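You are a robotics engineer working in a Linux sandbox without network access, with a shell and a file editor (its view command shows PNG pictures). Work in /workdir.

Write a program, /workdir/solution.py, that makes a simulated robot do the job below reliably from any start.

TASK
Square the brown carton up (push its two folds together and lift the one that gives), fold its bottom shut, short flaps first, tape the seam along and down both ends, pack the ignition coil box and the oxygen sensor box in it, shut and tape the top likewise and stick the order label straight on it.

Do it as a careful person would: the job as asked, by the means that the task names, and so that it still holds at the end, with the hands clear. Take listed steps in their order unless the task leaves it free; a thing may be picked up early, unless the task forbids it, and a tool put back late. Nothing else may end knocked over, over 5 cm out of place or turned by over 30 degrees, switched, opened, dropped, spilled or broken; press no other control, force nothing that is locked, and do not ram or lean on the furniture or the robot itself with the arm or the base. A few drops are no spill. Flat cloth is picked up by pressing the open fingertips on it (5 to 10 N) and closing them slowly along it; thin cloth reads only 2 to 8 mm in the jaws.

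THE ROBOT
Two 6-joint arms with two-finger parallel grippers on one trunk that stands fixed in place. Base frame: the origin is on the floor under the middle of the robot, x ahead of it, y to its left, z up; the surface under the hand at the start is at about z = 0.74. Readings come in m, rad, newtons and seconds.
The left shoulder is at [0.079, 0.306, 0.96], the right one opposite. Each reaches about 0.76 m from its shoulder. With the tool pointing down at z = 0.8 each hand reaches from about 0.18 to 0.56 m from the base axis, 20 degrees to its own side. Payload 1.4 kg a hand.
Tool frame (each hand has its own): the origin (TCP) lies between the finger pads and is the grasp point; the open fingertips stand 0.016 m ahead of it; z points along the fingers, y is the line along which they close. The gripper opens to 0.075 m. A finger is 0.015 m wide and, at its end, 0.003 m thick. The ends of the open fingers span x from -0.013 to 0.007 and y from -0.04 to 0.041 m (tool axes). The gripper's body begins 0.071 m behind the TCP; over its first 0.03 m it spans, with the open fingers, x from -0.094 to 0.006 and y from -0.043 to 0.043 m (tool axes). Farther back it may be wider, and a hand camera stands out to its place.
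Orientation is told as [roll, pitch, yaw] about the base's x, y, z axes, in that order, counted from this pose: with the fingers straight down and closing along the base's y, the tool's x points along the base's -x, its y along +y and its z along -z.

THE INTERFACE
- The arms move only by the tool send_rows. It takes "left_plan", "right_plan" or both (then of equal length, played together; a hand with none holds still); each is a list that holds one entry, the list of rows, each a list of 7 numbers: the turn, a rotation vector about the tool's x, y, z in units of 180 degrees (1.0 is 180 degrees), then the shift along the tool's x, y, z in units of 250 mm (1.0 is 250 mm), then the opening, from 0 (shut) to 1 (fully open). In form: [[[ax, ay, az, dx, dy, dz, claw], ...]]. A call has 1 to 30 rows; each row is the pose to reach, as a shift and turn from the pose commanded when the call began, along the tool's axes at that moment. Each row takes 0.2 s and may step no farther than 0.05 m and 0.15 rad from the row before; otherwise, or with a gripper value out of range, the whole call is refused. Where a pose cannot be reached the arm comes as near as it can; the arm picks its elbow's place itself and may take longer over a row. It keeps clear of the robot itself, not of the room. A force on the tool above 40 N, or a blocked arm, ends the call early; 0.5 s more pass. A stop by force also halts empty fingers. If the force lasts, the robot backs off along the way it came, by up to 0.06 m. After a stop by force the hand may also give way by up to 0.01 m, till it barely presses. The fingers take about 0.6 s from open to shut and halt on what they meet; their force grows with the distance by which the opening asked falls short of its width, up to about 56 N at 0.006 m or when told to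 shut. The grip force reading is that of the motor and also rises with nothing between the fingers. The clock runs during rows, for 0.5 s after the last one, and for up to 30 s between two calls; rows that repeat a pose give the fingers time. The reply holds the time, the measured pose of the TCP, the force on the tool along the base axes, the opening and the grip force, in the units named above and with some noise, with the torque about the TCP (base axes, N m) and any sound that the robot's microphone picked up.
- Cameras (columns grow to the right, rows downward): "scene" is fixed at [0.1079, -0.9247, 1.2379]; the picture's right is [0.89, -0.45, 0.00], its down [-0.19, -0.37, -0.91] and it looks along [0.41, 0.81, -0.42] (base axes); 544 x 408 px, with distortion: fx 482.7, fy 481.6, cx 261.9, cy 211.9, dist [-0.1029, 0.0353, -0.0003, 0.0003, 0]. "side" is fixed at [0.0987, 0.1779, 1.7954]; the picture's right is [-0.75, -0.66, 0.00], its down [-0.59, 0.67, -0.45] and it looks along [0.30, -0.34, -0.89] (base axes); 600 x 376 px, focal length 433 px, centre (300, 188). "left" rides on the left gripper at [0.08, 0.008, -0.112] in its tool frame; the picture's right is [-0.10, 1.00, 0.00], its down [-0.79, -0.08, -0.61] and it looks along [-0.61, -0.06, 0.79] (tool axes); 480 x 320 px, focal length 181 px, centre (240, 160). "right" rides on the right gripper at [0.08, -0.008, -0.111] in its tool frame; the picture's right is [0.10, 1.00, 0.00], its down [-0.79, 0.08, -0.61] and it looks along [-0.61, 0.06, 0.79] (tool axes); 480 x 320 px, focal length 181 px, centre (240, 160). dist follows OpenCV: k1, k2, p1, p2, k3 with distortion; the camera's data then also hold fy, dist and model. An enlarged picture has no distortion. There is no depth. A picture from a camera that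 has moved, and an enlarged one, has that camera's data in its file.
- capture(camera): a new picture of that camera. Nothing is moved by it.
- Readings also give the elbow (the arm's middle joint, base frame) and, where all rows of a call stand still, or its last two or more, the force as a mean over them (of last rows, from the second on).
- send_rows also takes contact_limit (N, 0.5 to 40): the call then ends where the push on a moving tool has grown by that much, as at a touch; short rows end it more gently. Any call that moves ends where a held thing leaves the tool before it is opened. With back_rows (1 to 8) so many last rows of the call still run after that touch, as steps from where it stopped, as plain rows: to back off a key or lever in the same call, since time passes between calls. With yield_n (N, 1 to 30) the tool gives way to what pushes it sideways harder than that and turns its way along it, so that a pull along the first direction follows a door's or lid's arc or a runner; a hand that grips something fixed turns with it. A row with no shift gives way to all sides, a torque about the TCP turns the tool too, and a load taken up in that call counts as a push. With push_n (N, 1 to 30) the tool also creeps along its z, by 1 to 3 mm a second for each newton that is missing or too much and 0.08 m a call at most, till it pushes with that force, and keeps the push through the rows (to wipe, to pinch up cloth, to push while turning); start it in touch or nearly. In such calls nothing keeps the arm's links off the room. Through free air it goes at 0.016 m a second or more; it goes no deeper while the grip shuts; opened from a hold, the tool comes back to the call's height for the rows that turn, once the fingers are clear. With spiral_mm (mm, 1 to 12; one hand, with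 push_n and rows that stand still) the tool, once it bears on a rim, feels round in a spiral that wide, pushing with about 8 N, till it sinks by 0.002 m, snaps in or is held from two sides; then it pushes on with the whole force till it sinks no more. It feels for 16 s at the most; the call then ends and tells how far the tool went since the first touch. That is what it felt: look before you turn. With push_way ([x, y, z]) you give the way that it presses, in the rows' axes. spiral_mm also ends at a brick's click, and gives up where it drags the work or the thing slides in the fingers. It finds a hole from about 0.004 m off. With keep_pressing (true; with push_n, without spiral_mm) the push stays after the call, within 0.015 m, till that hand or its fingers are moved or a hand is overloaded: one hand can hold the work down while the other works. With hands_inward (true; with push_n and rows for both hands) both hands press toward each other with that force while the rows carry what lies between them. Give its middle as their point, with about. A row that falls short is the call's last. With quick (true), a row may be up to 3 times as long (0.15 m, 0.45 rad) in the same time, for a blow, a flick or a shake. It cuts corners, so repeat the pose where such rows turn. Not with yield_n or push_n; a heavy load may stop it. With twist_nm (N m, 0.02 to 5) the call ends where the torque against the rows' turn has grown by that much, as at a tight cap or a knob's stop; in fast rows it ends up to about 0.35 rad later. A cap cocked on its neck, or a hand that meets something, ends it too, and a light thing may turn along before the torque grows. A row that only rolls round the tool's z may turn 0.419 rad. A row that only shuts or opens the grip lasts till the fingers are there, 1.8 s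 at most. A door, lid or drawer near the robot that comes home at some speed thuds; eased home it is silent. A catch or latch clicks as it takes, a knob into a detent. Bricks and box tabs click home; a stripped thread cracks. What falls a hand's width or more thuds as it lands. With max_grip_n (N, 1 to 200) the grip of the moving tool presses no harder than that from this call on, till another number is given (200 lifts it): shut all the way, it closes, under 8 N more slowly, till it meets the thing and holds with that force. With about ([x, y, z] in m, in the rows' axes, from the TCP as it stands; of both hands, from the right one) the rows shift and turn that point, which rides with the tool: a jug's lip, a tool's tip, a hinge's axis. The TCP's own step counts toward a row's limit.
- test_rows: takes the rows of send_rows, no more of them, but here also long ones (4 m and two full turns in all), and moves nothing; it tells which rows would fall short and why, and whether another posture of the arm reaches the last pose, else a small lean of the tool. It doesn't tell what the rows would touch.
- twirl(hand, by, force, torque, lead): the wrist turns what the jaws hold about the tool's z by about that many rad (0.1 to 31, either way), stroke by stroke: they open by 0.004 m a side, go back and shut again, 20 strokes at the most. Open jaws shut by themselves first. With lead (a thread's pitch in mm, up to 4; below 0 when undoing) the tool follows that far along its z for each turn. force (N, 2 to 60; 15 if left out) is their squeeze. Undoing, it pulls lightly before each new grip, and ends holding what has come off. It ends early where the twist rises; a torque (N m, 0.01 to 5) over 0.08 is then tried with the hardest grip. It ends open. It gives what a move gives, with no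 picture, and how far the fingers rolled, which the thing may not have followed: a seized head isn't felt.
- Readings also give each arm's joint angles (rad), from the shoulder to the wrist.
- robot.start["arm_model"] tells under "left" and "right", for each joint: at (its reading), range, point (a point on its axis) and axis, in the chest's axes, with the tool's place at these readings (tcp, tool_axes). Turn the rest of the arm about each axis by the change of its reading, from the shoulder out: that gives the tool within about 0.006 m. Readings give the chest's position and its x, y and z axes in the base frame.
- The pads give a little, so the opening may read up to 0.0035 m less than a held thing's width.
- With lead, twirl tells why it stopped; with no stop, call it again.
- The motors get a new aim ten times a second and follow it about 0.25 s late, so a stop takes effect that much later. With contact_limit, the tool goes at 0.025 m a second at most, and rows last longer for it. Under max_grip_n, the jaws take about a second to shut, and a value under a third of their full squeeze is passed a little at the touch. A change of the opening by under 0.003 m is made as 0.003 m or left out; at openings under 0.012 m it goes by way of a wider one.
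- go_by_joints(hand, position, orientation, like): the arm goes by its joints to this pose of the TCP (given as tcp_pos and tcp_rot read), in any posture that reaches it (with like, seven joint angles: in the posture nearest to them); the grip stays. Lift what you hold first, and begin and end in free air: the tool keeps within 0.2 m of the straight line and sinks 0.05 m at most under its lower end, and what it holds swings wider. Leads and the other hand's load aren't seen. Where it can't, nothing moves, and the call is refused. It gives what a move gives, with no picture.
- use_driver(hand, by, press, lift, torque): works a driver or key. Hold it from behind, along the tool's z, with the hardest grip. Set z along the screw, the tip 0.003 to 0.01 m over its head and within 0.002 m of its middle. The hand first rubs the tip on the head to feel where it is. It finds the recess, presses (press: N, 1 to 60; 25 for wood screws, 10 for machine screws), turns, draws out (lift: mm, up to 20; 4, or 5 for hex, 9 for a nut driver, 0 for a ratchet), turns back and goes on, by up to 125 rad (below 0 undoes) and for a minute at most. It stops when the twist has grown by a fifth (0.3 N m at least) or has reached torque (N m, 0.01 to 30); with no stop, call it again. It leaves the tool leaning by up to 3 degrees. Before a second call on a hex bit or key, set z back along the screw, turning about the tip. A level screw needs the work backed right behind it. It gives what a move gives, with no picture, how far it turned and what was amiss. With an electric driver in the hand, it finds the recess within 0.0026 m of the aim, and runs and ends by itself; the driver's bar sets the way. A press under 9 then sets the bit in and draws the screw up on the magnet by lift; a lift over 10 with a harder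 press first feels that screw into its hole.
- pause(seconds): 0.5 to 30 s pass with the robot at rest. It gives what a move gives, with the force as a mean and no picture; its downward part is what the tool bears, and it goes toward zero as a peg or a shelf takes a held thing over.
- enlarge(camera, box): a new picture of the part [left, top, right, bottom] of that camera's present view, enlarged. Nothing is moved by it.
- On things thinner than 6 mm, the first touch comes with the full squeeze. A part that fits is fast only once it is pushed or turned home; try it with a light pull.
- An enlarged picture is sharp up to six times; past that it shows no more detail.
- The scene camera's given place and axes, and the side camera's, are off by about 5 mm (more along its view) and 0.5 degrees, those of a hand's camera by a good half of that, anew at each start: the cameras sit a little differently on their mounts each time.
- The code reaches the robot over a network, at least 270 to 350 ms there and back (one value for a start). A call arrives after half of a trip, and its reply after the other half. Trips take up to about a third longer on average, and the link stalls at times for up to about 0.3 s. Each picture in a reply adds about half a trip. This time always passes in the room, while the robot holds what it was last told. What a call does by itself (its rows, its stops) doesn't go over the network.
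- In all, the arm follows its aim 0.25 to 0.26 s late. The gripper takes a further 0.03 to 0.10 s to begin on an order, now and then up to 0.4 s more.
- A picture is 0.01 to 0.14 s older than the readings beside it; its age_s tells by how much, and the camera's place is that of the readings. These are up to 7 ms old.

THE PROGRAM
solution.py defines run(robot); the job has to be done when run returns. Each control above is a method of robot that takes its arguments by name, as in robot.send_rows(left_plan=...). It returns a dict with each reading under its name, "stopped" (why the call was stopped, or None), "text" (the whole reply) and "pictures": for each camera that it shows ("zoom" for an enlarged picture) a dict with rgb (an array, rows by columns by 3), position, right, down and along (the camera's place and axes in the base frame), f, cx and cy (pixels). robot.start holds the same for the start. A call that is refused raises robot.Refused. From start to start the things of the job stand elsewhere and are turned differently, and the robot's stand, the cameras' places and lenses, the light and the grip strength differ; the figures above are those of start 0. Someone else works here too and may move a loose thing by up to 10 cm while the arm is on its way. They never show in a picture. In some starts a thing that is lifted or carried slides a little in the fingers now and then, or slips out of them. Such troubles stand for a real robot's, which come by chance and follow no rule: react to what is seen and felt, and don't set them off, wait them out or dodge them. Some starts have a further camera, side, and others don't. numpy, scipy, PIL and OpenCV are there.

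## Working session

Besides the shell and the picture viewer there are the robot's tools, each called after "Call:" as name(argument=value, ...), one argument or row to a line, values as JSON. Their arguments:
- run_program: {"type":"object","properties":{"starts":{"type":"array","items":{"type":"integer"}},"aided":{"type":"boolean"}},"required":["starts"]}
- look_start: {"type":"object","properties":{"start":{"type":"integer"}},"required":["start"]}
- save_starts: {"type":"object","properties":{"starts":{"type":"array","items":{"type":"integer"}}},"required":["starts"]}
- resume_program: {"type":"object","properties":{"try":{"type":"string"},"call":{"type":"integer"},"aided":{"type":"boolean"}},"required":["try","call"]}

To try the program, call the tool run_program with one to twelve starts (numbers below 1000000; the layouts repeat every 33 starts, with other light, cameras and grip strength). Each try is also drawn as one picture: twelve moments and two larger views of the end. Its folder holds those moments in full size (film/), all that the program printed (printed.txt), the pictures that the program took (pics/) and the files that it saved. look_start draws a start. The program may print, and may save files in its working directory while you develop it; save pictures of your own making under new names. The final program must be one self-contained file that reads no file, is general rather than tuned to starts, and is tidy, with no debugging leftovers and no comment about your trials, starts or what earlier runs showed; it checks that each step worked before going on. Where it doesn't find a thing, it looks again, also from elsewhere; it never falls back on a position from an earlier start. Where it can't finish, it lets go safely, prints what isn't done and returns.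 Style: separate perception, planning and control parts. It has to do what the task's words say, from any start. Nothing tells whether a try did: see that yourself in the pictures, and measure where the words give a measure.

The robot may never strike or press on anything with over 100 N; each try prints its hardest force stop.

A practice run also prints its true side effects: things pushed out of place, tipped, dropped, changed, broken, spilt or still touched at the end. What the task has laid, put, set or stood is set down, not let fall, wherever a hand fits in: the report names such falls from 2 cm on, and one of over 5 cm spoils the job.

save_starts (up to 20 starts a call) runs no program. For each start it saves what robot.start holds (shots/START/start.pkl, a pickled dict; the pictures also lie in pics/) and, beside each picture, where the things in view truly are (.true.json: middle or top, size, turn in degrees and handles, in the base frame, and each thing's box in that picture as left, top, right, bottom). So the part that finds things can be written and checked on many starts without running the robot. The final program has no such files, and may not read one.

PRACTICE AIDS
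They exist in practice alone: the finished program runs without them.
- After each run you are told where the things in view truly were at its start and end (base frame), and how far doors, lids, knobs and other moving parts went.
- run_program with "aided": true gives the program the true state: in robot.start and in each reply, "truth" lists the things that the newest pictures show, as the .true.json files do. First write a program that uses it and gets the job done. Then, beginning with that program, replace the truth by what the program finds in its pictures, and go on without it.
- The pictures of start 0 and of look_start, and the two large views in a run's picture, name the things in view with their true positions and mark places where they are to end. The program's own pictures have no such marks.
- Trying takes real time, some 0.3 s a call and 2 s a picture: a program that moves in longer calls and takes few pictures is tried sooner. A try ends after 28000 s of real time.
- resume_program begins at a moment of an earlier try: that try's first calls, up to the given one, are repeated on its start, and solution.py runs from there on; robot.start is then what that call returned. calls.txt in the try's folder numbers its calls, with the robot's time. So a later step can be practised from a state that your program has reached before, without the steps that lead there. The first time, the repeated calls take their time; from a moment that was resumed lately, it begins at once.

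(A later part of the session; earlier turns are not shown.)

```bash
cd /workdir && cat src/d_plan.py src/d_strokes.py
```

```text
FINGER_BALLS = 14


def hand_balls(width):
    """Balls (x, y, z, radius) in the tool frame that cover the gripper and its camera."""
    finger = [(0.002, 0.001, 0.011, 0.006), (-0.006, 0.003, -0.004, 0.011), (-0.01, 0.007, -0.025, 0.016),
              (-0.03, 0.006, -0.025, 0.012), (-0.01, 0.012, -0.052, 0.02), (-0.048, 0.01, -0.048, 0.015),
              (-0.083, 0.01, -0.06, 0.015)]
    balls = [(x, s * (y + width / 2), z, r) for x, y, z, r in finger for s in (1, -1)]
    balls += [(x, y, -0.076, 0.016) for x in (-0.008, -0.044, -0.08) for y in (-0.03, 0, 0.03)]
    balls += [(-0.044, 0, -0.11, 0.033), (-0.044, 0, -0.166, 0.04), (0.01, 0, -0.123, 0.012), (0.045, 0, -0.123, 0.012),
              (0.085, 0, -0.123, 0.024)]
    return np.array(balls)


def arm_balls(kin, Q, balls):
    """Centres (postures x balls x 3) and radii of the balls that cover an arm and what it carries."""
    (shoulder, elbow, wrist, centre), R, tcp = kin.chain(Q)
    across = np.cross(Z, (shoulder - kin.base) / kin.offset)
    motor = np.cross(across, (wrist - centre) / kin.link)
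    links = [elbow + (wrist - elbow) * s for s in (0, 0.25, 0.5, 0.75, 1)] + [(shoulder + elbow) / 2, centre + motor * 0.035, centre + motor * 0.072]
    centres = np.concatenate([np.stack(links, 1), np.einsum('nij,mj->nmi', R, balls[:, :3]) + tcp[:, None]], 1)
    return centres, np.r_[0.055, 0.04, 0.04, 0.04, 0.045, 0.045, 0.035, 0.036, balls[:, 3]]


def clearance(kin, Q, balls, blocks, other=None, floor=TABLE):
    """For each posture, the least gap to the table, the trunk, the upper arm, the blocks and the other arm's balls."""
    P, r = arm_balls(kin, np.atleast_2d(Q), balls)
    gaps = [P[..., 2] - floor] + [b.distance(P) for b in TRUNK + list(blocks)]
    for s in (0.25, 0.5, 0.75, 1):
        upper = P[:, :1] * (1 - s) + kin.base * s
        gaps.append(np.linalg.norm(P - upper, axis=2) - 0.045 + (np.arange(len(r)) < 6))
    if other is not None:
        gaps.append((cdist(P.reshape(-1, 3), other[0][0]) - other[1]).min(1).reshape(P.shape[:2]))
    return (np.min(gaps, 0) - r).min(1)


def arms_gap(*sweeps):
    """The least gap between two arms, each given as a hand and the aims that it passes."""
    (P, r), (Q, s) = (arm_balls(hand.kin, [hand.kin.ik(aim.T)[0] for aim in aims], hand.balls()) for hand, aims in sweeps)
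    return min((cdist(p, q) - r[:, None] - s).min() for p in P for q in Q)


def route(kin, q0, q1, room, margin=0.035):
    """A short, smooth way between two postures that keeps the margin where it can; room(Q) gives the gaps."""
    s = (0.5 + 0.5 * np.sin(np.linspace(-1.2, 1.2, 31)) / math.sin(1.2))[:, None]
    line = q0 + (q1 - q0) * s
    ends = room(line[[0, -1]])
    want = np.minimum(margin, np.minimum(ends[0] + 0.15 * s, ends[1] + 0.15 * (1 - s)))[:, 0]
    if np.all(room(line) >= want - 0.003):
        return line
    low, high = np.minimum(kin.range[:, 0] + 0.06, line.min(0)), np.maximum(kin.range[:, 1] - 0.06, line.max(0))
    low[2] = min(0.75, line[:, 2].min())
    bumps = np.sin(math.pi * s * (1, 2, 3)) / (1, 2, 3)
    rng, best = np.random.default_rng(0), np.zeros((3, 6))
    for spread in (0.4, 0.3, 0.2, 0.15, 0.1, 0.07, 0.05):
        bends = best + rng.normal(size=(70, 3, 6)) * spread * rng.uniform(0, 1.5, (70, 1, 1))
        bends[0] = best
        Q = np.clip(line + bumps @ bends, low, high)
        short = np.maximum(0, want - room(Q.reshape(-1, 6)).reshape(len(Q), -1))
        cost = np.linalg.norm(np.diff(Q, axis=1), axis=2).sum(1) + 20 * short.sum(1) + 150 * short.max(1)
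        best, way = bends[cost.argmin()], Q[cost.argmin()]
    return way


def paced(kin, way):
    """Postures along a way, a row apart, that slow down at both ends."""
    poses = [kin.fk(q) for q in way]
    rows = np.cumsum([0] + [max(np.divide(gap(A, B), (0.042, 0.125))) + 1e-6 for A, B in zip(poses, poses[1:])])
    steps = np.r_[0.5, np.ones(math.ceil(rows[-1] - 1)), 0.5]
    return np.column_stack([np.interp(np.cumsum(steps) / steps.sum() * rows[-1], rows, c) for c in way.T])


def moved_balls(T, balls):
    return np.c_[apply(T, balls[:, :3]), balls[:, 3]]


TIP, OPEN, NONE = vec(0.002, 0, 0.016), 0.075, np.zeros(3)


class Setback(Exception):
    """A step did not go as planned."""


class Aim:
    """A true pose of the tool, what it exerts there, its opening, and the share of its load that it bears."""

    def __init__(self, T, force=NONE, at=TIP, torque=NONE, width=None, bears=1.0):
        self.T, self.width, self.bears = T, width, bears
        self.wrench = np.r_[force, np.cross(T[:3, :3] @ at, force) + torque]

    def but(self, **changes):
        aim = Aim(self.T)
        vars(aim).update(vars(self), **changes)
        return aim

    def towards(self, goal, s):
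        goal = goal.but(width=self.width) if goal.width is None else goal
        mixed = {name: getattr(self, name) * (1 - s) + getattr(goal, name) * s for name in ('wrench', 'width', 'bears')}
        return self.but(T=blend(self.T, goal.T, s), **mixed)


def touch(F, axes, point, force=NONE, at=TIP, torque=NONE, **more):
    """The aim that puts a point of the tool at a place; the axes, the place and the forces are in the frame F."""
    return Aim(F @ pose(axes, point - axes @ at), F[:3, :3] @ force, at, F[:3, :3] @ torque, **more)


def reachable(hand, strokes, want=0.06, blocks=None, touching=FINGER_BALLS):
    """The first of these strokes that the hand can make with room to spare, else the one that comes nearest.

    With blocks given, all of the arm but the balls that may be touching has to stay clear of them.
    """
    tried = []
    for stroke in strokes:
        room = hand.margin(stroke) / want
        if blocks is not None and room > 0:
            gaps = clearance(hand.kin, [hand.kin.ik(aim.T)[0] for aim in stroke], hand_balls(0)[touching:], blocks)
            room = min(room, math.exp(gaps.min() / 0.015 - 1))
        tried.append((room, -len(tried), stroke))
        if room > 1:
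            break
    return max(tried)[2]


def eased(hand, aim, at=TIP):
    """The aim, leaned away from the shoulder as far as is needed to reach it."""
    side, tried = np.cross(aim.T[:3, 3] - hand.kin.base, Z), []
    for angle in range(0, 60, 2):
        R = rot(side, rad(angle)) @ aim.T[:3, :3]
        leaned = aim.but(T=pose(R, apply(aim.T, at) - R @ at))
        tried.append((hand.posture(leaned)[2][:4].min(), -angle, leaned))
        if tried[-1][0] > 0.065:
            break
    return max(tried)[2]


def above(hand, T, height, **more):
    return eased(hand, Aim(shifted(T, Z * height), **more))


VIEWS = (((0.2, 0.22), (0.5, 0.1), (0.2, -0.42), (0.5, -0.42)), ((0.25, 0.05), (0.55, -0.1), (0.25, -0.5), (0.6, -0.3)),
         ((0.38, 0.3), (0.6, 0.1), (0.3, -0.25), (0.55, -0.2)), ((0.3, 0.1), (0.45, 0.25), (0.36, -0.55), (0.55, -0.55)))


def viewpoint(hand, eye, target):
    """The aim with which the hand's camera looks at the target past the fingertips, from as near the eye as it can."""
    def view(place):
        axes = tool_axes(target - place, hand.kin.base - target - Z) @ rot(Y, rad(15))
        return [touch(np.eye(4), axes, place, at=vec(0.08, 0, -0.112), width=OPEN)]
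    shifts = sorted(itertools.product((0, -0.04, 0.04, -0.08, 0.08), repeat=3), key=np.linalg.norm)
    return reachable(hand, (view(eye + shift) for shift in shifts), 0.1)[0]


def lookouts(hand, target):
    """An aim from which the hand's camera sees the target, and the same swung ever farther to the hand's own side."""
    eye, way = (vec(0.3, 0.22, 1.16), Z) if hand.side == 'left' else (vec(0.25, -0.48, 1.16), -Z)
    aim, shoulder = viewpoint(hand, eye, target), hand.kin.base
    return [aim.but(T=pose(R, shoulder - R @ shoulder) @ aim.T) for R in (rot(way, turn) for turn in np.arange(0, 1.1, 0.15))]


def grasp_at(point, lean, turned=False):
    """The tool's pose in a thing's frame: jaws across it, and fingers that lean toward the camera's side."""
    return pose(rot(Z, math.pi * turned) @ rot(Y, -rad(lean)) @ tool_axes(-Z, X), point)


def can_grasp(hand, T, blocks, room=0.006):
    q, margin = hand.kin.ik(T)
    standing = [block for block in blocks if block.T[2, 3] > TABLE + 0.01]
    return (margin > 0.05 and clearance(hand.kin, q, hand_balls(OPEN), standing, floor=TABLE + 0.006 - room)[0] > room
            and hand.margin([Aim(T, 3 * Z), Aim(shifted(T, 0.015 * Z), 3 * Z)]) > 0.03)


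def free_places(thing, places, blocks, edge):
    """Those of the places (x, y, yaw) where the thing lies well on the table and clear of the blocks."""
    for place in places:
        T = flat_pose(*place)
        P = apply(T, thing.balls[:, :3])
        if (apply(inv(edge), apply(T, thing.parts[0].corners))[:, 0].min() > 0.025
                and all((block.distance(P) - thing.balls[:, 3]).min() > 0.02 for block in blocks)):
            yield T


LEANS = -10, 10, -25, -40, -52


def plan_carry(thing, hands, places, blocks):
    """A hand, a grasp and one of the places, such that the hand can take the thing there; else None."""
    places = list(itertools.islice(places, 400))
    for lean, hand, turned in itertools.product(LEANS, hands, (True, False)):
        grasp = grasp_at(thing.handle, lean, turned)
        if can_grasp(hand, thing.frame @ grasp, blocks):
            for place in places:
                if can_grasp(hand, place @ grasp, blocks, 0.015):
                    return hand, grasp, place


def plan_drag(thing, hands, blocks):
    """A hand and a grasp at one end, by which the thing can be drawn nearer along its length, and that shift; else None."""
    for lean, hand, end in itertools.product(LEANS, hands, thing.ends):
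        grasp, shift = grasp_at(vec(end[0] * 0.85, *thing.handle[1:]), lean, end[0] < 0), thing.frame[:3, 0] * math.copysign(0.07, end[0])
        T = thing.frame @ grasp
        if unit(hand.kin.base - T[:3, 3]) @ shift > 0.035 and can_grasp(hand, T, blocks) and can_grasp(hand, shifted(T, shift), blocks):
            return hand, grasp, shift


def tan(degrees):
    return math.tan(rad(degrees))


def dragging(hand, frames, spot):
    """A fingertip presses on a spot of the flat carton and leads it through the frames."""
    def at(F, height, force=NONE):
        point = apply(F, (*spot, 2 * BOARD + height))
        out = unit((point - hand.kin.base) * (1, 1, 0))
        return eased(hand, touch(np.eye(4), tool_axes(out * 0.15 - Z, -out), point, force, width=0))
    pulls = [unit(apply(B, (*spot, 0)) - apply(A, (*spot, 0)) + 0.002 * Z) * (3, 3, 0) for A, B in zip(frames, frames[1:])]
    return ([at(frames[0], 0.04), at(frames[0], 0.004), at(frames[0], 0, -7 * Z)]
            + [at(F, 0, pull - 7 * Z) for F, pull in zip(frames[1:], pulls)] + [at(frames[-1], 0), at(frames[-1], 0.05)])


def hooking(hand, thing, end, camera):
    """The shut fingers go behind one end of the thing and draw it toward the shoulder."""
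    far, axes = -np.sign(apply(inv(thing.frame), hand.kin.base)[1]), tool_axes(-Z, X * camera)
    return [eased(hand, touch(thing.frame, axes, end + (0, far * (thing.width / 2 + y), z), at=NONE, width=0), NONE)
            for y, z in ((0.012, 0.09), (0.012, 0.03), (0.012, 0), (-0.06, 0), (-0.045, 0.07))]


class Squaring:
    """The left fingertip stops the left fold, while the right fold is pushed against it and lifted in the right jaws' notch."""
    END, LEFT_TIP, RIGHT_TIP = (LENGTH + WIDTH) / 2, TIP - 0.003 * Y, TIP + 0.007 * Y

    def __init__(self, frame):
        self.left_frame = self.right_frame = frame

    @staticmethod
    def axes(lean, forward):
        return rot(Y, -rad(forward)) @ rot(X, rad(lean)) @ DOWN

    def left(self, push, lean=30, out=0.0, up=0.0):
        return touch(self.left_frame, self.axes(-lean, 5), vec(0, self.END + out, 0.003 + up),
                     vec(0, -push, 0 if up else -5), self.LEFT_TIP, width=0)

    def right(self, angle, push, lift, lean=45, out=0.0, up=0.0):
        turn = rot(X, -rad(angle))
        return touch(self.right_frame, self.axes(lean, 3 + angle / 10), vec(0, WIDTH - self.END, 0.004 + up) - turn @ Y * (WIDTH + out),
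                     turn @ (0, push, lift), self.RIGHT_TIP, width=0.008)

    def feel(self, left, right, angle):
        """Takes the places of the folds from fingertips that touch them and the table."""
        self.left_frame = shifted(self.left_frame, left.point(self.LEFT_TIP) - apply(self.left(0).T, self.LEFT_TIP))
        self.right_frame = shifted(self.right_frame, right.point(self.RIGHT_TIP) - apply(self.right(angle, 0, 0).T, self.RIGHT_TIP))

    def opening(self, angle):
        start = [row for row in ((2, 22, -2), (8, 22, 0.8), (14, 16, 1), (22, 11, 1.2), (33, 9, 1.4), (45, 8, 1.6)) if row[0] >= angle]
        arc = [row for row in ((60, 4, 7, 45), (75, 2.5, 8, 45), (90, 1, 10, 45), (103, 0.5, 12, 40)) if row[0] >= angle]
        return ([self.left(push * math.cos(rad(a)), 30 - a / 6) for a, push, _ in start] + [self.left(push, 24) for _, push, _, _ in arc],
                [self.right(*row) for row in start] + [self.right(a, push, 1.7, lean) for a, _, push, lean in arc])

    def overbending(self):
        """Past square, so that the tube springs back to square."""
        return ([self.right(*row) for row in ((115, 11, 1.8, 33), (127, 8, 2, 26), (140, 4.5, 2, 20), (152, 2, 2, 15))]
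                + [self.right(a, 0, 0, 15, out) for a, out in ((135, 0.005), (120, 0.01), (105, 0.02), (95, 0.04))])


def by_upper_flap(F, crease, pitch, back=0.05, **more):
    """The jaws hold the flap that points at the robot, with its crease at that place of the frame F."""
    return touch(F, tool_axes(rot(Y, rad(pitch)) @ X, -Y), vec(*crease), at=Z * back, **more)


def onto_upper_flap(F, crease):
    return ([by_upper_flap(F, crease + (-0.02, 0, 0.09), 45, 0.09, width=OPEN)]
            + [by_upper_flap(F, crease + (x, 0, z), 25) for x, z in ((-0.055, 0.012), (-0.045, -0.013), (0, -0.018))]
            + [by_upper_flap(F, crease, 15, width=0.019)])


def vaulting(start, crease, end, length):
    """The tube is lifted till it hangs by its flap, and tipped onto its other end."""
    rise = math.hypot(WIDTH, length) + 0.02 - crease[2]
    lift = [by_upper_flap(start, crease + (x, y, rise * share), pitch)
            for x, y, share, pitch in ((0, 0.008, 0.38, 38), (0.01, 0.016, 0.77, 60), (0.02, 0.016, 1, 78))]
    return lift + [by_upper_flap(end, rot(Y, -rad(tilt)) @ (WIDTH, y, length) + (-WIDTH / 2, 0, up), 78)
                   for tilt, y, up in ((18, 0, 0.025), (16, 0.003, 0), (8, 0.008, 0), (0, 0.012, 0))]


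def ramping(hand, crease, depth, swivel):
    """The slanted back of the shut fingers folds a short flap in, and their tip bends it on into the tube."""
    def at(point, lean, force=NONE, up_finger=0.0):
        contact = vec(-0.003 - up_finger, 0, 0.016 - up_finger)
        axes = tool_axes(-Z - X * tan(lean), rot(Z, rad(swivel)) @ -X)
        return eased(hand, touch(crease, axes, vec(*point), vec(*force), contact, width=0), contact)
    folding = [at((0.003, 0, height), 30, up_finger=0.014) for height in (0.125, 0.087)]
    folding += [at(rot(Y, rad(a)) @ (-0.002, 0, FLAP), lean, (down * tan(45 - lean), 0, -down), 0.014)
                for a, lean, down in ((0, 30, 7), (20, 30, 8), (40, 30, 8), (55, 33, 7), (70, 36, 6), (85, 38, 6))]
    folding += [at((x, 0, z), lean, (-out, 0, -down)) for x, z, lean, down, out in
                ((0.057, 0.002, 20, 6, 0), (0.057, 0, 0, 6, 0), (0.054, -0.015, 0, 5, 0), (0.052, -depth, 0, 4, 1))]
    return folding + [at((0.054, 0, -0.02), 0, -2 * Z), at((0.057, 0, 0), 0), at((0.057, 0, 0.035), 0), at((0.057, 0, 0.1), 15)]


def by_flap_end(crease, angle, pitch, torque=0.0, out=0.0, **more):
    """The jaws hold a long flap from its left end, so lightly set in that they miss the flap opposite."""
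    up, end = rot(Y, rad(angle)) @ Z, Y * np.sign(crease[:3, 1] @ (-0.5, 1, 0))
    point, force = up * 0.068 + end * (LENGTH / 2 - 0.029 + 0.0004 * pitch + out), -Z * (torque / 0.15 + 1.5 * bool(torque))
    return touch(crease, tool_axes(-end - up * tan(pitch), -up), point - up * tan(pitch) * 0.02, force,
                 torque=Y * torque + np.cross(end * 0.05 - point, force), **more)


def onto_flap(crease, angle, pitch):
    return [by_flap_end(crease, angle, pitch, out=0.065, width=OPEN if angle < 25 else 0.03), by_flap_end(crease, angle, pitch)]


def rolling_over(crease, angle, pitch):
    """A long flap is rolled nearly flat, and back to where it will rest."""
    rolls = ((15, 0.2), (32, 0.4), (45, 0.5), (60, 0.55), (70, 0.55), (77, 0.55), (45, 0))
    return [*onto_flap(crease, angle, pitch), *[by_flap_end(crease, max(a, angle), pitch, torque) for a, torque in rolls],
            by_flap_end(crease, 45, pitch, out=0.055)]


def leading(crease, angle, pitch, shift):
    return [*onto_flap(crease, angle, pitch), *[by_flap_end(blend(crease, shift @ crease, s), angle, pitch) for s in (1 / 3, 2 / 3, 1)],
            by_flap_end(shifted(shift @ crease, 0.004 * Z), angle, pitch, out=0.055)]


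def bridging(top, height, press=0.0):
    """One fingertip on each short flap."""
    return touch(top, tool_axes(X * tan(28) - Z, -X), vec(0.015, 0, height), -Z * press, width=OPEN)


def straddling(top, height, press=0.0, width=OPEN, across=0.0, along=0.06):
    """One fingertip on each long flap."""
    return touch(top, tool_axes(-Z - Y * tan(33), Y), vec(across, along, height), -Z * press, width=width)


def steadying(top, height, press=0.0, push=0.0):
    """The shut fingers hold the carton down beside the gun's track."""
    return touch(top, tool_axes((-tan(38), -tan(40), -1), Y), vec(0.056, 0, height), vec(0, push, -press), width=0)


def shutting(top):
    return [straddling(top, *row) for row in ((0.06, 0), (0.045, 0), (0.038, 3, 0.065), (0.03, 7, 0.05), (0.022, 11, 0.04),
                                              (0.012, 15, 0.033), (0.004, 19, 0.03))]


def stepping_aside(top):
    return [straddling(top, 0.008, 0, 0.03), straddling(top, 0.04, 0, 0.03), straddling(top, 0.04, 0, 0, 0.09, 0.04),
            steadying(top, 0.03), steadying(top, 0.002, 3), steadying(top, 0.002, 18)]


class Taping:
    """The gun's roller runs up one end wall, along the seam and down the other; it passes the corners in the air."""
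    END, TOP, DEPTH = 0.1215, 0.015, -0.048

    def __init__(self, top, grasp):
        self.top, self.grasp, self.roller = top, grasp, apply(inv(grasp), Gun.ROLLER)

    def at(self, along, height, lean, push=0.0, press=0.0):
        axes = rot(X, -rad(lean)) @ tool_axes(-X, -Z) @ self.grasp[:3, :3]
        return touch(self.top, axes, vec(0, along, height), vec(0, push, -press), self.roller)

    def miss(self, hand):
        """How far the roller lies from its aim, in the carton's axes."""
        return (hand.point(self.roller) - apply(hand.aim.T, self.roller)) @ self.top[:3, :3]

    def feel(self, hand, axis):
        """Takes the place of a face from the roller that presses on it."""
        if abs(self.miss(hand) @ axis) > 0.018:
            raise Setback('the roller has not met the carton')
        self.top = self.top @ pose(np.eye(3), self.miss(hand) * axis)

    def onto_first_end(self):
        return [self.at(-0.16, -0.02, -3), self.at(-0.14, self.DEPTH, -3), self.at(-self.END, self.DEPTH, -3), self.at(-self.END, self.DEPTH, -3, 6)]

    def onto_top(self):
        return [self.at(-self.END, self.DEPTH, -3, 6), self.at(-self.END, -0.012, -3, 6), self.at(-0.126, -0.012, -3), self.at(-0.14, 0, -2),
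                self.at(-0.135, 0.03, 0), self.at(-0.097, 0.032, 3), self.at(-0.097, self.TOP, 3), self.at(-0.097, self.TOP, 3, 0, 7)]

    def to_middle(self):
        return [self.at(-0.097, self.TOP, 3, 0.5, 7), self.at(-0.01, self.TOP, 5, 0.5, 7)]

    def to_corner(self):
        return [self.at(0.045, self.TOP, 25, 0.5, 7), self.at(0.09, self.TOP, 45, 0, 6.5)]

    def round_corner(self):
        return [self.at(0.104, self.TOP, 48, 0, 6), self.at(0.106, 0.024, 50), self.at(0.142, 0.024, 54), self.at(0.142, -0.018, 56)]

    def onto_second_end(self):
        return [self.at(self.END, -0.018, 56), self.at(self.END, -0.018, 56, -6)]

    def cutting(self):
        return [self.at(self.END, -0.018, 56, -6)] + [self.at(self.END, self.DEPTH, lean, -6) for lean in (56, 46, 38, 30)]

    def leaving(self):
        return [self.at(0.15, self.DEPTH, 35), self.at(0.15, 0.06, 30), self.at(0.05, 0.09, 15)]


def turning(hand, top, left, out=0.0, up=0.0, push=0.0):
    """A fingertip near a corner of an end wall; left is the sign of that end."""
    axes = tool_axes(-Z - Y * 0.55, -X) if left > 0 else tool_axes(-Z + Y * 0.1, Y)
    return eased(hand, touch(top, axes, vec(0.055 * left, (0.112 + out) * left, up - 0.02), -Y * push * left, width=0))


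def pinching(F, left, x, z, out=0.0, push=0.0):
    """A fingertip that points at an end wall, as a pivot for the carton."""
    axes = tool_axes((0.15, -0.8, -0.56) if left > 0 else (0.3, 0.8, -0.52), -X)
    return touch(F, axes, vec(x, (0.109 + out) * left, z), vec(0, -left, 0.06) * push, width=0)


def packing(hand, item, frame, first, camera):
    """The first item is set against the far wall, the second beside it; camera is the sign of the camera's end."""
    tilt, entry, across = (22, 0.014, 0.058 - item.width / 2) if first else (6, -0.008, item.width / 2 - 0.041)
    axes = rot(Y, -rad(tilt)) @ rot(Z, camera * math.pi / 2) @ grasp_at(NONE, Item.LEAN)[:3, :3]
    floor = 2 * BOARD + item.handle[2] * math.cos(rad(tilt)) + item.width / 2 * math.sin(rad(tilt))
    return [eased(hand, touch(frame, axes, vec(x, 0.015 * camera, floor + height), at=NONE), NONE)
            for x, height in ((entry, 0.2), (entry, 0.16), (entry, 0.12), (across, 0.06), (across, 0.002))]


def by_label_end(F, swivel, pitch, camera, back=0.0, up=0.0, **more):
    """The jaws, one above the other, at the near end of a label that lies along the x of F."""
    way = rot(Z, rad(swivel)) @ X
    return touch(F, tool_axes(way - Z * tan(pitch), np.cross(Z, way) * camera), vec(-0.04, 0, up) - way * back, **more)
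```

```bash
cd /workdir && cat src/e_control.py; cat exp/dev.py
```

```text
class Hand:
    """One arm: its readings, its last order, and the order that an aim calls for."""
    STIFFNESS = vec(80, 80, 80, 10, 10, 10)
    FRICTION = np.radians((0.16, 0.48, 0.4, 0.34, 0.32, 0.2))

    def __init__(self, side, start, calibration):
        self.side, self.calibration = side, calibration
        self.kin = Kinematics(start['arm_model'][side], vec(*start['chest position']))
        self.load, self.grasp, self.idle = None, None, True
        self.trim, self.lag = np.zeros(6), np.zeros(6)
        self.read(start)
        self.ordered = self.wanted = self.q
        self.aim = Aim(self.pose, width=self.width)

    def read(self, reply):
        self.q = self.kin.ik(pose(from_rpy(reply[self.side + '_tcp_rot']), reply[self.side + '_tcp_pos']))[0]
        self.width = reply[self.side + '_gripper_width']

    @property
    def torque(self):
        """What bends the joints: the arm's weight, and whatever holds the motors back from their order."""
        return self.kin.weight(self.q) - self.STIFFNESS * (self.ordered - self.trim - self.lag - self.q)

    @property
    def pose(self):
        true = self.q + self.calibration.joint_errors(self.side, self.torque)
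        return shifted(self.kin.fk(true), self.calibration.base_error(self.side))

    def point(self, at=TIP):
        return apply(self.pose, at)

    def balls(self):
        balls = hand_balls(max(self.width, self.aim.width))
        return np.vstack([balls, moved_balls(inv(self.grasp), self.load.balls)]) if self.load else balls

    def posture(self, aim):
        """The readings that go with an aim, the order that brings them about, and its distances from the limits."""
        T = shifted(aim.T, -self.calibration.base_error(self.side))
        q = self.kin.ik(T)[0]
        wrench = aim.wrench
        if self.load:
            wrench = wrench + Aim(aim.T, Z * self.load.weight * aim.bears, apply(inv(self.grasp), self.load.middle)).wrench
        effort = wrench @ self.kin.jacobian(q)
        reading = q - self.calibration.joint_errors(self.side, self.kin.weight(q) - effort)
        order = reading + effort / self.STIFFNESS + self.trim
        return reading, order, np.minimum(self.kin.margins(order), self.kin.margins(q) + 0.1) - 10 * gap(self.kin.fk(q), T)[0]

    def margin(self, aims):
        return min(self.posture(aim)[2].min() for aim in aims)


class Rig:
    """Turns aims into rows."""

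    def __init__(self, robot, calibration):
        self.robot = robot
        self.hands = self.left, self.right = [Hand(side, robot.start, calibration) for side in ('left', 'right')]

    def read(self, reply):
        for hand in self.hands:
            hand.read(reply)
        return reply

    def other(self, hand):
        return self.left if hand is self.right else self.right

    def pause(self, seconds):
        self.read(self.robot.pause(seconds=seconds))

    def relax(self, hand):
        """Orders the arm to where it is, so that its order is known."""
        T = hand.kin.fk(hand.q)
        hand.ordered = hand.wanted = hand.q
        hand.lag = np.zeros(6)
        hand.aim = Aim(hand.pose, width=hand.aim.width, bears=0)
        with contextlib.suppress(self.robot.Refused):
            self.read(self.robot.go_by_joints(hand=hand.side, position=T[:3, 3].tolist(), orientation=to_rpy(T[:3, :3]).tolist(),
                                              like=np.insert(hand.q, 2, 0).tolist()))

    def send(self, orders, **options):
        """orders: for each hand, up to 30 rows of six joint angles and the opening."""
        plans = {}
        for hand, rows in orders.items():
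            steps = [inv(hand.kin.fk(hand.ordered)) @ hand.kin.fk(row[:6]) for row in rows]
            plans[hand.side + '_plan'] = [[np.r_[rotvec(D[:3, :3]) / math.pi, D[:3, 3] / 0.25, np.clip(row[6] / OPEN, 0, 1)].tolist()
                                           for D, row in zip(steps, rows)]]
        try:
            reply = self.read(self.robot.send_rows(**plans, **options))
        except self.robot.Refused as refusal:
            reply = {'stopped': str(refusal)}
        for hand, rows in orders.items():
            hand.ordered, hand.aim.width = rows[-1, :6], rows[-1, 6]
        if reply['stopped'] or 'approached as far as' in reply['text']:
            for hand in orders:
                self.relax(hand)
            raise Setback(reply['stopped'] or 'an arm fell short of its aim')

    def play(self, plans, **options):
        """plans: for each hand, equally many aims; rows are put in between where the steps are too long."""
        orders, sizes = {}, []
        for hand, aims in plans.items():
            rows, hand.idle = [np.r_[hand.ordered, hand.aim.width]], False
            for aim in aims:
                wanted, order, margins = hand.posture(aim)
                if margins.min() < -0.2:
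                    raise Setback('a pose is out of the %s hand\'s reach' % hand.side)
                hand.lag, hand.wanted = np.clip(hand.lag + 2 * (wanted - hand.wanted), -hand.FRICTION, hand.FRICTION), wanted
                rows.append(np.r_[np.clip(order + hand.lag, *(hand.kin.range + (0.01, -0.01)).T), aim.width])
            poses = [hand.kin.fk(row[:6]) for row in rows]
            sizes.append([max(np.divide(gap(A, B), (0.047, 0.14))) for A, B in zip(poses, poses[1:])])
            orders[hand] = np.array(rows)
        ticks = np.r_[0, np.cumsum(np.floor(np.max(sizes, 0)) + 1)]
        for part in np.array_split(np.arange(ticks[-1]) + 1, math.ceil(ticks[-1] / 30)):
            self.send({hand: np.column_stack([np.interp(part, ticks, c) for c in rows.T]) for hand, rows in orders.items()}, **options)
        for hand, aims in plans.items():
            hand.aim = aims[-1]

    def move(self, goals, step=0.008, rest=0, **options):
        """goals: for each hand, equally many aims that the hands pass together, at about step metres a row."""
        plans = {hand: [hand.aim] for hand in goals}
        for aims in zip(*goals.values()):
            count = 1
            for hand, aim in zip(goals, aims):
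                last = plans[hand][-1]
                shift, turn = gap(*(hand.kin.fk(hand.posture(a)[1]) for a in (last, aim)))
                count = max(count, round(shift / step), round(turn / (0.05 + 2.5 * step)))
            for hand, aim in zip(goals, aims):
                plans[hand] += [plans[hand][-1].towards(aim, (k + 1) / count) for k in range(count)]
        self.play({hand: plan[1:] + plan[-1:] * rest for hand, plan in plans.items()}, **options)

    def grip(self, hand, width, squeeze=200):
        aim = hand.aim.towards(hand.aim, 1)
        aim.width = width
        self.play({hand: [aim] * (4 if squeeze == 200 else 8)}, max_grip_n=squeeze)

    def travel(self, hand, goal, blocks):
        """Goes round the blocks and the other arm to a goal in free air, and notes there how the arm sags."""
        if goal.width is not None and not hand.load:
            hand.aim.width = goal.width
        goal = goal.but(width=hand.aim.width)
        other = self.other(hand)
        kin, balls, still = hand.kin, hand.balls(), arm_balls(other.kin, other.kin.ik(other.pose)[0][None], other.balls())
        way = route(kin, kin.ik(hand.aim.T)[0], kin.ik(goal.T)[0], lambda Q: clearance(kin, Q, balls, blocks, still))
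        aims = [Aim(kin.fk(q), width=hand.aim.width) for q in paced(kin, way)]
        self.play({hand: aims + [goal] * 2})
        hand.trim = np.clip(hand.trim + np.clip(hand.wanted - hand.q, -0.02, 0.02), -0.04, 0.04)


import os, time, pickle, json, traceback, io, sys
np.set_printoptions(precision=3, suppress=True, linewidth=200)
TRUTH = {}; DEV = dict(t=0, calls=0, look=0, seen=set())
def log(*a):
    with open('log.txt', 'a') as f: print(*a, file=f)
def mm(v): return '[%s]' % ' '.join('%.0f' % (1000 * x) for x in v)
def dg(v): return '[%s]' % ' '.join('%.1f' % math.degrees(x) for x in v)
def note_truth(r):
    t = r.get('truth')
    if t is None: return
    DEV['seen'] = set()
    for x in (t['things'] if isinstance(t, dict) else t): TRUTH[x['name']] = dict(x, when=DEV['t']); DEV['seen'].add(x['name'])
class Proxy:
    def __init__(s, robot):
        s.robot, s.start, s.Refused = robot, robot.start, robot.Refused; note_truth(robot.start)
    def __getattr__(s, name):
        def call(**k):
            DEV['calls'] += 1
            if time.time() - BEGUN > LIMIT: raise RuntimeError('real time limit')
            try: r = getattr(s.robot, name)(**k)
            except s.Refused as e: log('   REFUSED', name, str(e)[:300]); raise
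            DEV['t'] = r.get('time_s', DEV['t']); note_truth(r)
            if 'left_ft_force' in r: DEV['reply'] = {k: v for k, v in r.items() if k != 'pictures'}
            extra = [l for l in r['text'].split('\n') if l and not l.startswith(('left_', 'right_', 'chest', 'time_s', 'left joints', 'right joints', 'truth'))]
            if extra and name not in ('capture', 'enlarge'): log('   TEXT', name, str(extra)[:330])
            return r
        return call
class _P(pickle.Pickler):
    def persistent_id(s, o):
        if isinstance(o, Proxy): return 'robot'
        if isinstance(o, type) and globals().get(o.__name__) is o and o.__module__ == Proxy.__module__: return o.__name__
    def reducer_override(s, o):
        if isinstance(o, Picture):
            d = {k: v for k, v in vars(o).items() if k not in ('rgb', 'light', 'warm', 'green', 'maps', 'free')}
            return _Pic, (d, cv2.imencode('.jpg', o.rgb, [cv2.IMWRITE_JPEG_QUALITY, 96, cv2.IMWRITE_JPEG_SAMPLING_FACTOR, cv2.IMWRITE_JPEG_SAMPLING_FACTOR_444])[1], cv2.imencode('.png', (np.clip(o.free, 0, 9) * 1000).astype(np.uint16))[1])
        return NotImplemented
class _Pic:
    def __new__(cls, d, rgb, free):
        p = Picture(dict(rgb=cv2.imdecode(rgb, 1), right=X, down=Y, along=Z, position=Z, f=1, cx=0, cy=0), ''); vars(p).update(d)
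        p.free = cv2.imdecode(free, -1).astype(np.float32) / 1000
        return p
def dump(o, f):
    with open(f, 'wb') as h: _P(h).dump(o)
def undump(f, robot=None):
    class U(pickle.Unpickler):
        def persistent_load(s, i): return robot if i == 'robot' else globals()[i]
    return U(open(f, 'rb')).load()
def overlay(p, things, scale=1.5):
    im = p.rgb[:, :, ::-1].copy(); im = cv2.resize(im, None, fx=scale, fy=scale, interpolation=cv2.INTER_CUBIC)
    e = Edges(p, [x for t in things for x in t.parts], [T for t in things for T in t.poses(t.state)])
    for u, o in zip(e.U, e.outline): cv2.circle(im, tuple(np.round(((u + .5) * scale - .5) * 16).astype(int)), 18, (0, 0, 255) if o else (255, 255, 0), -1, cv2.LINE_AA, 4)
    return im
def fresh(n): return TRUTH.get(n) if n in TRUTH and DEV['t'] - TRUTH[n]['when'] < 3 else None
def flaps_truth(end=''):
    s = ''
    for n in ['left wall'] + ['%s %s flap' % (a, e) for e in ('bottom', 'top') for a in ('front', 'right', 'back', 'left')]:
        t = fresh('brown carton ' + n)
        if t and abs(t['now']) > 1.5 and (end in n or 'wall' in n): s += ' %s=%.0f' % (''.join(w[0] for w in n.split()[:2]), t['now'])
    return s
def versus(t):
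    s = '%s %s %s' % (t.name.split()[-2 if 'box' in t.name else -1], mm(t.state[:2]), dg(t.state[2:]))
    if isinstance(t, Carton):
        P = t.poses(t.state); E = [min((T[:3, 3] - x['centre'] for T in P[:4]), key=np.linalg.norm) for x in map(fresh, ('brown carton', 'brown carton back wall', 'brown carton left wall', 'brown carton right wall')) if x]
        x = fresh('brown carton')
        if E: s += ' E%s' % mm(np.mean(E, 0))
        if x: s += ' %.0f t%s' % (wrap(math.degrees(t.state[2]) - x['yaw'] - 90, 180), x['tilt'])
        s += flaps_truth('top' if t.stance >= 2 else '')
    else:
        x = fresh({'tape gun': 'red tape gun'}.get(t.name, t.name))
        if x and t.name != 'leaflet': s += ' E%s %.0f t%s' % (mm(t.state[:2] - x['centre'][:2]), wrap(math.degrees(t.state[2]) - x['yaw'], 90), x['tilt'])
    return s
def hooks():
    _match, _fit, _play, _travel = Eyes.match, fit, Rig.play, Rig.travel
    def fit2(things, spreads, pictures, doubt):
        r = _fit(things, spreads, pictures, doubt); DEV['fits'].append((r, list(pictures), r[0] @ np.linalg.solve(doubt, r[0])))
        if len(DEV['fits']) == 1:
            ims = [overlay(p, things) for p in pictures]; ims = [cv2.resize(im, (640, 427), interpolation=cv2.INTER_AREA) for im in ims]
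            ims += [0 * ims[0]] * (-len(ims) % 3)
            cv2.imwrite('m%03d.jpg' % DEV['look'], np.vstack([np.hstack(ims[i:i + 3]) for i in range(0, len(ims), 3)]))
        return r
    globals()['fit'] = fit2
    def match(self, things, spreads, pictures, *a, **k):
        DEV['look'] += 1; DEV['fits'] = []; dump((things, spreads, pictures, self.calibration, dict(TRUTH)), 'm%03d.pkl' % DEV['look'])
        ok = _match(self, things, spreads, pictures, *a, **k)
        q = ' > '.join(' '.join('%s%d/%d' % (p.camera[:2], f, n) for p, f, n in zip(ps, *r[2].sum(1))) + ' x%.0f' % chi for r, ps, chi in DEV['fits'][:1] + DEV['fits'][1:][-1:])
        log('  m%d %s %s | %s' % (DEV['look'], 'ok' if ok else 'NO', ' ; '.join(versus(t) for t in things), q))
        return ok
    Eyes.match = match
    def play(self, plans, **o):
        try: return _play(self, plans, **o)
        finally:
            f = [x for x in traceback.extract_stack() if x.name not in ('go', 'travel', 'play', 'move', 'grip')][-1]
            s = '    . %.0f c%d %s:%d' % (DEV['t'], DEV['calls'], f.name, f.lineno)
            for h in plans: s += ' |%s %s e%s F[%s] w%.1f' % (h.side[0], mm(h.point()), mm(h.point() - apply(h.aim.T, TIP)), ' '.join('%.0f' % v for v in DEV['reply'][h.side + '_ft_force']), h.width * 1000)
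            x = fresh('brown carton')
            log(s + (' C%s %.0f t%s' % (mm(x['centre']), x['yaw'], x['tilt']) if x else '') + flaps_truth('top' if DEV['job'].carton.stance >= 2 else ''))
    Rig.play = play
def run(robot):
    robot = Proxy(robot); hooks(); t0 = time.time(); first = 0
    if RESUME:
        first = RESUME[1]; job, dev = undump('/workdir/runs/%s/s%02d.pkl' % RESUME, robot); DEV.update(dev)
        job.rig.read(robot.start); [job.rig.relax(h) for h in job.rig.hands]
    else: job = Job(robot)
    DEV['job'] = job
    for i, (name, f, *a) in list(enumerate(job.steps() + [('end', None)]))[first:]:
        dump((job, {k: DEV[k] for k in ('calls', 'look', 't')}), 's%02d.pkl' % i)
        log('STEP %d %s t=%.0f call=%d real=%.0f' % (i, name, DEV['t'], DEV['calls'], time.time() - t0))
        try:
            if i >= STOP or not f: extra(job); break
            if not RETRY: f(*a)
            elif not job.attempt(name, f, *a): log('GAVE UP'); break
        except Exception as e:
            log('FAILED', repr(e), [(x.name, x.lineno) for x in traceback.extract_tb(e.__traceback__)][1:]); break
RESUME, STOP, RETRY = None, 99, False
def extra(job): pass
_tc, _ai = tape_contrast, area_inside
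def tape_contrast(carton, pictures):
    c = _tc(carton, pictures); log('  TAPE', ' '.join('%.0f' % (100 * v) for v in c))
    return c if STRICT else c * 0 + 1
def area_inside(item, carton, pictures):
    a = _ai(item, carton, pictures); log('  INSIDE %s %.2f' % (item.name, a))
    return a if STRICT else 1
_feel = Taping.feel
def _f(self, hand, axis): log('  FEEL', mm(self.miss(hand))); _feel(self, hand, axis)
Taping.feel = _f
STRICT, BEGUN, LIMIT = True, time.time(), 2900
_print = print
def print(*a, **k):
    if 'file' not in k: log('PRINT', *a, [(x.name, x.lineno) for x in traceback.extract_tb(sys.exc_info()[2])][1:5])
    else: _print(*a, **k)
```

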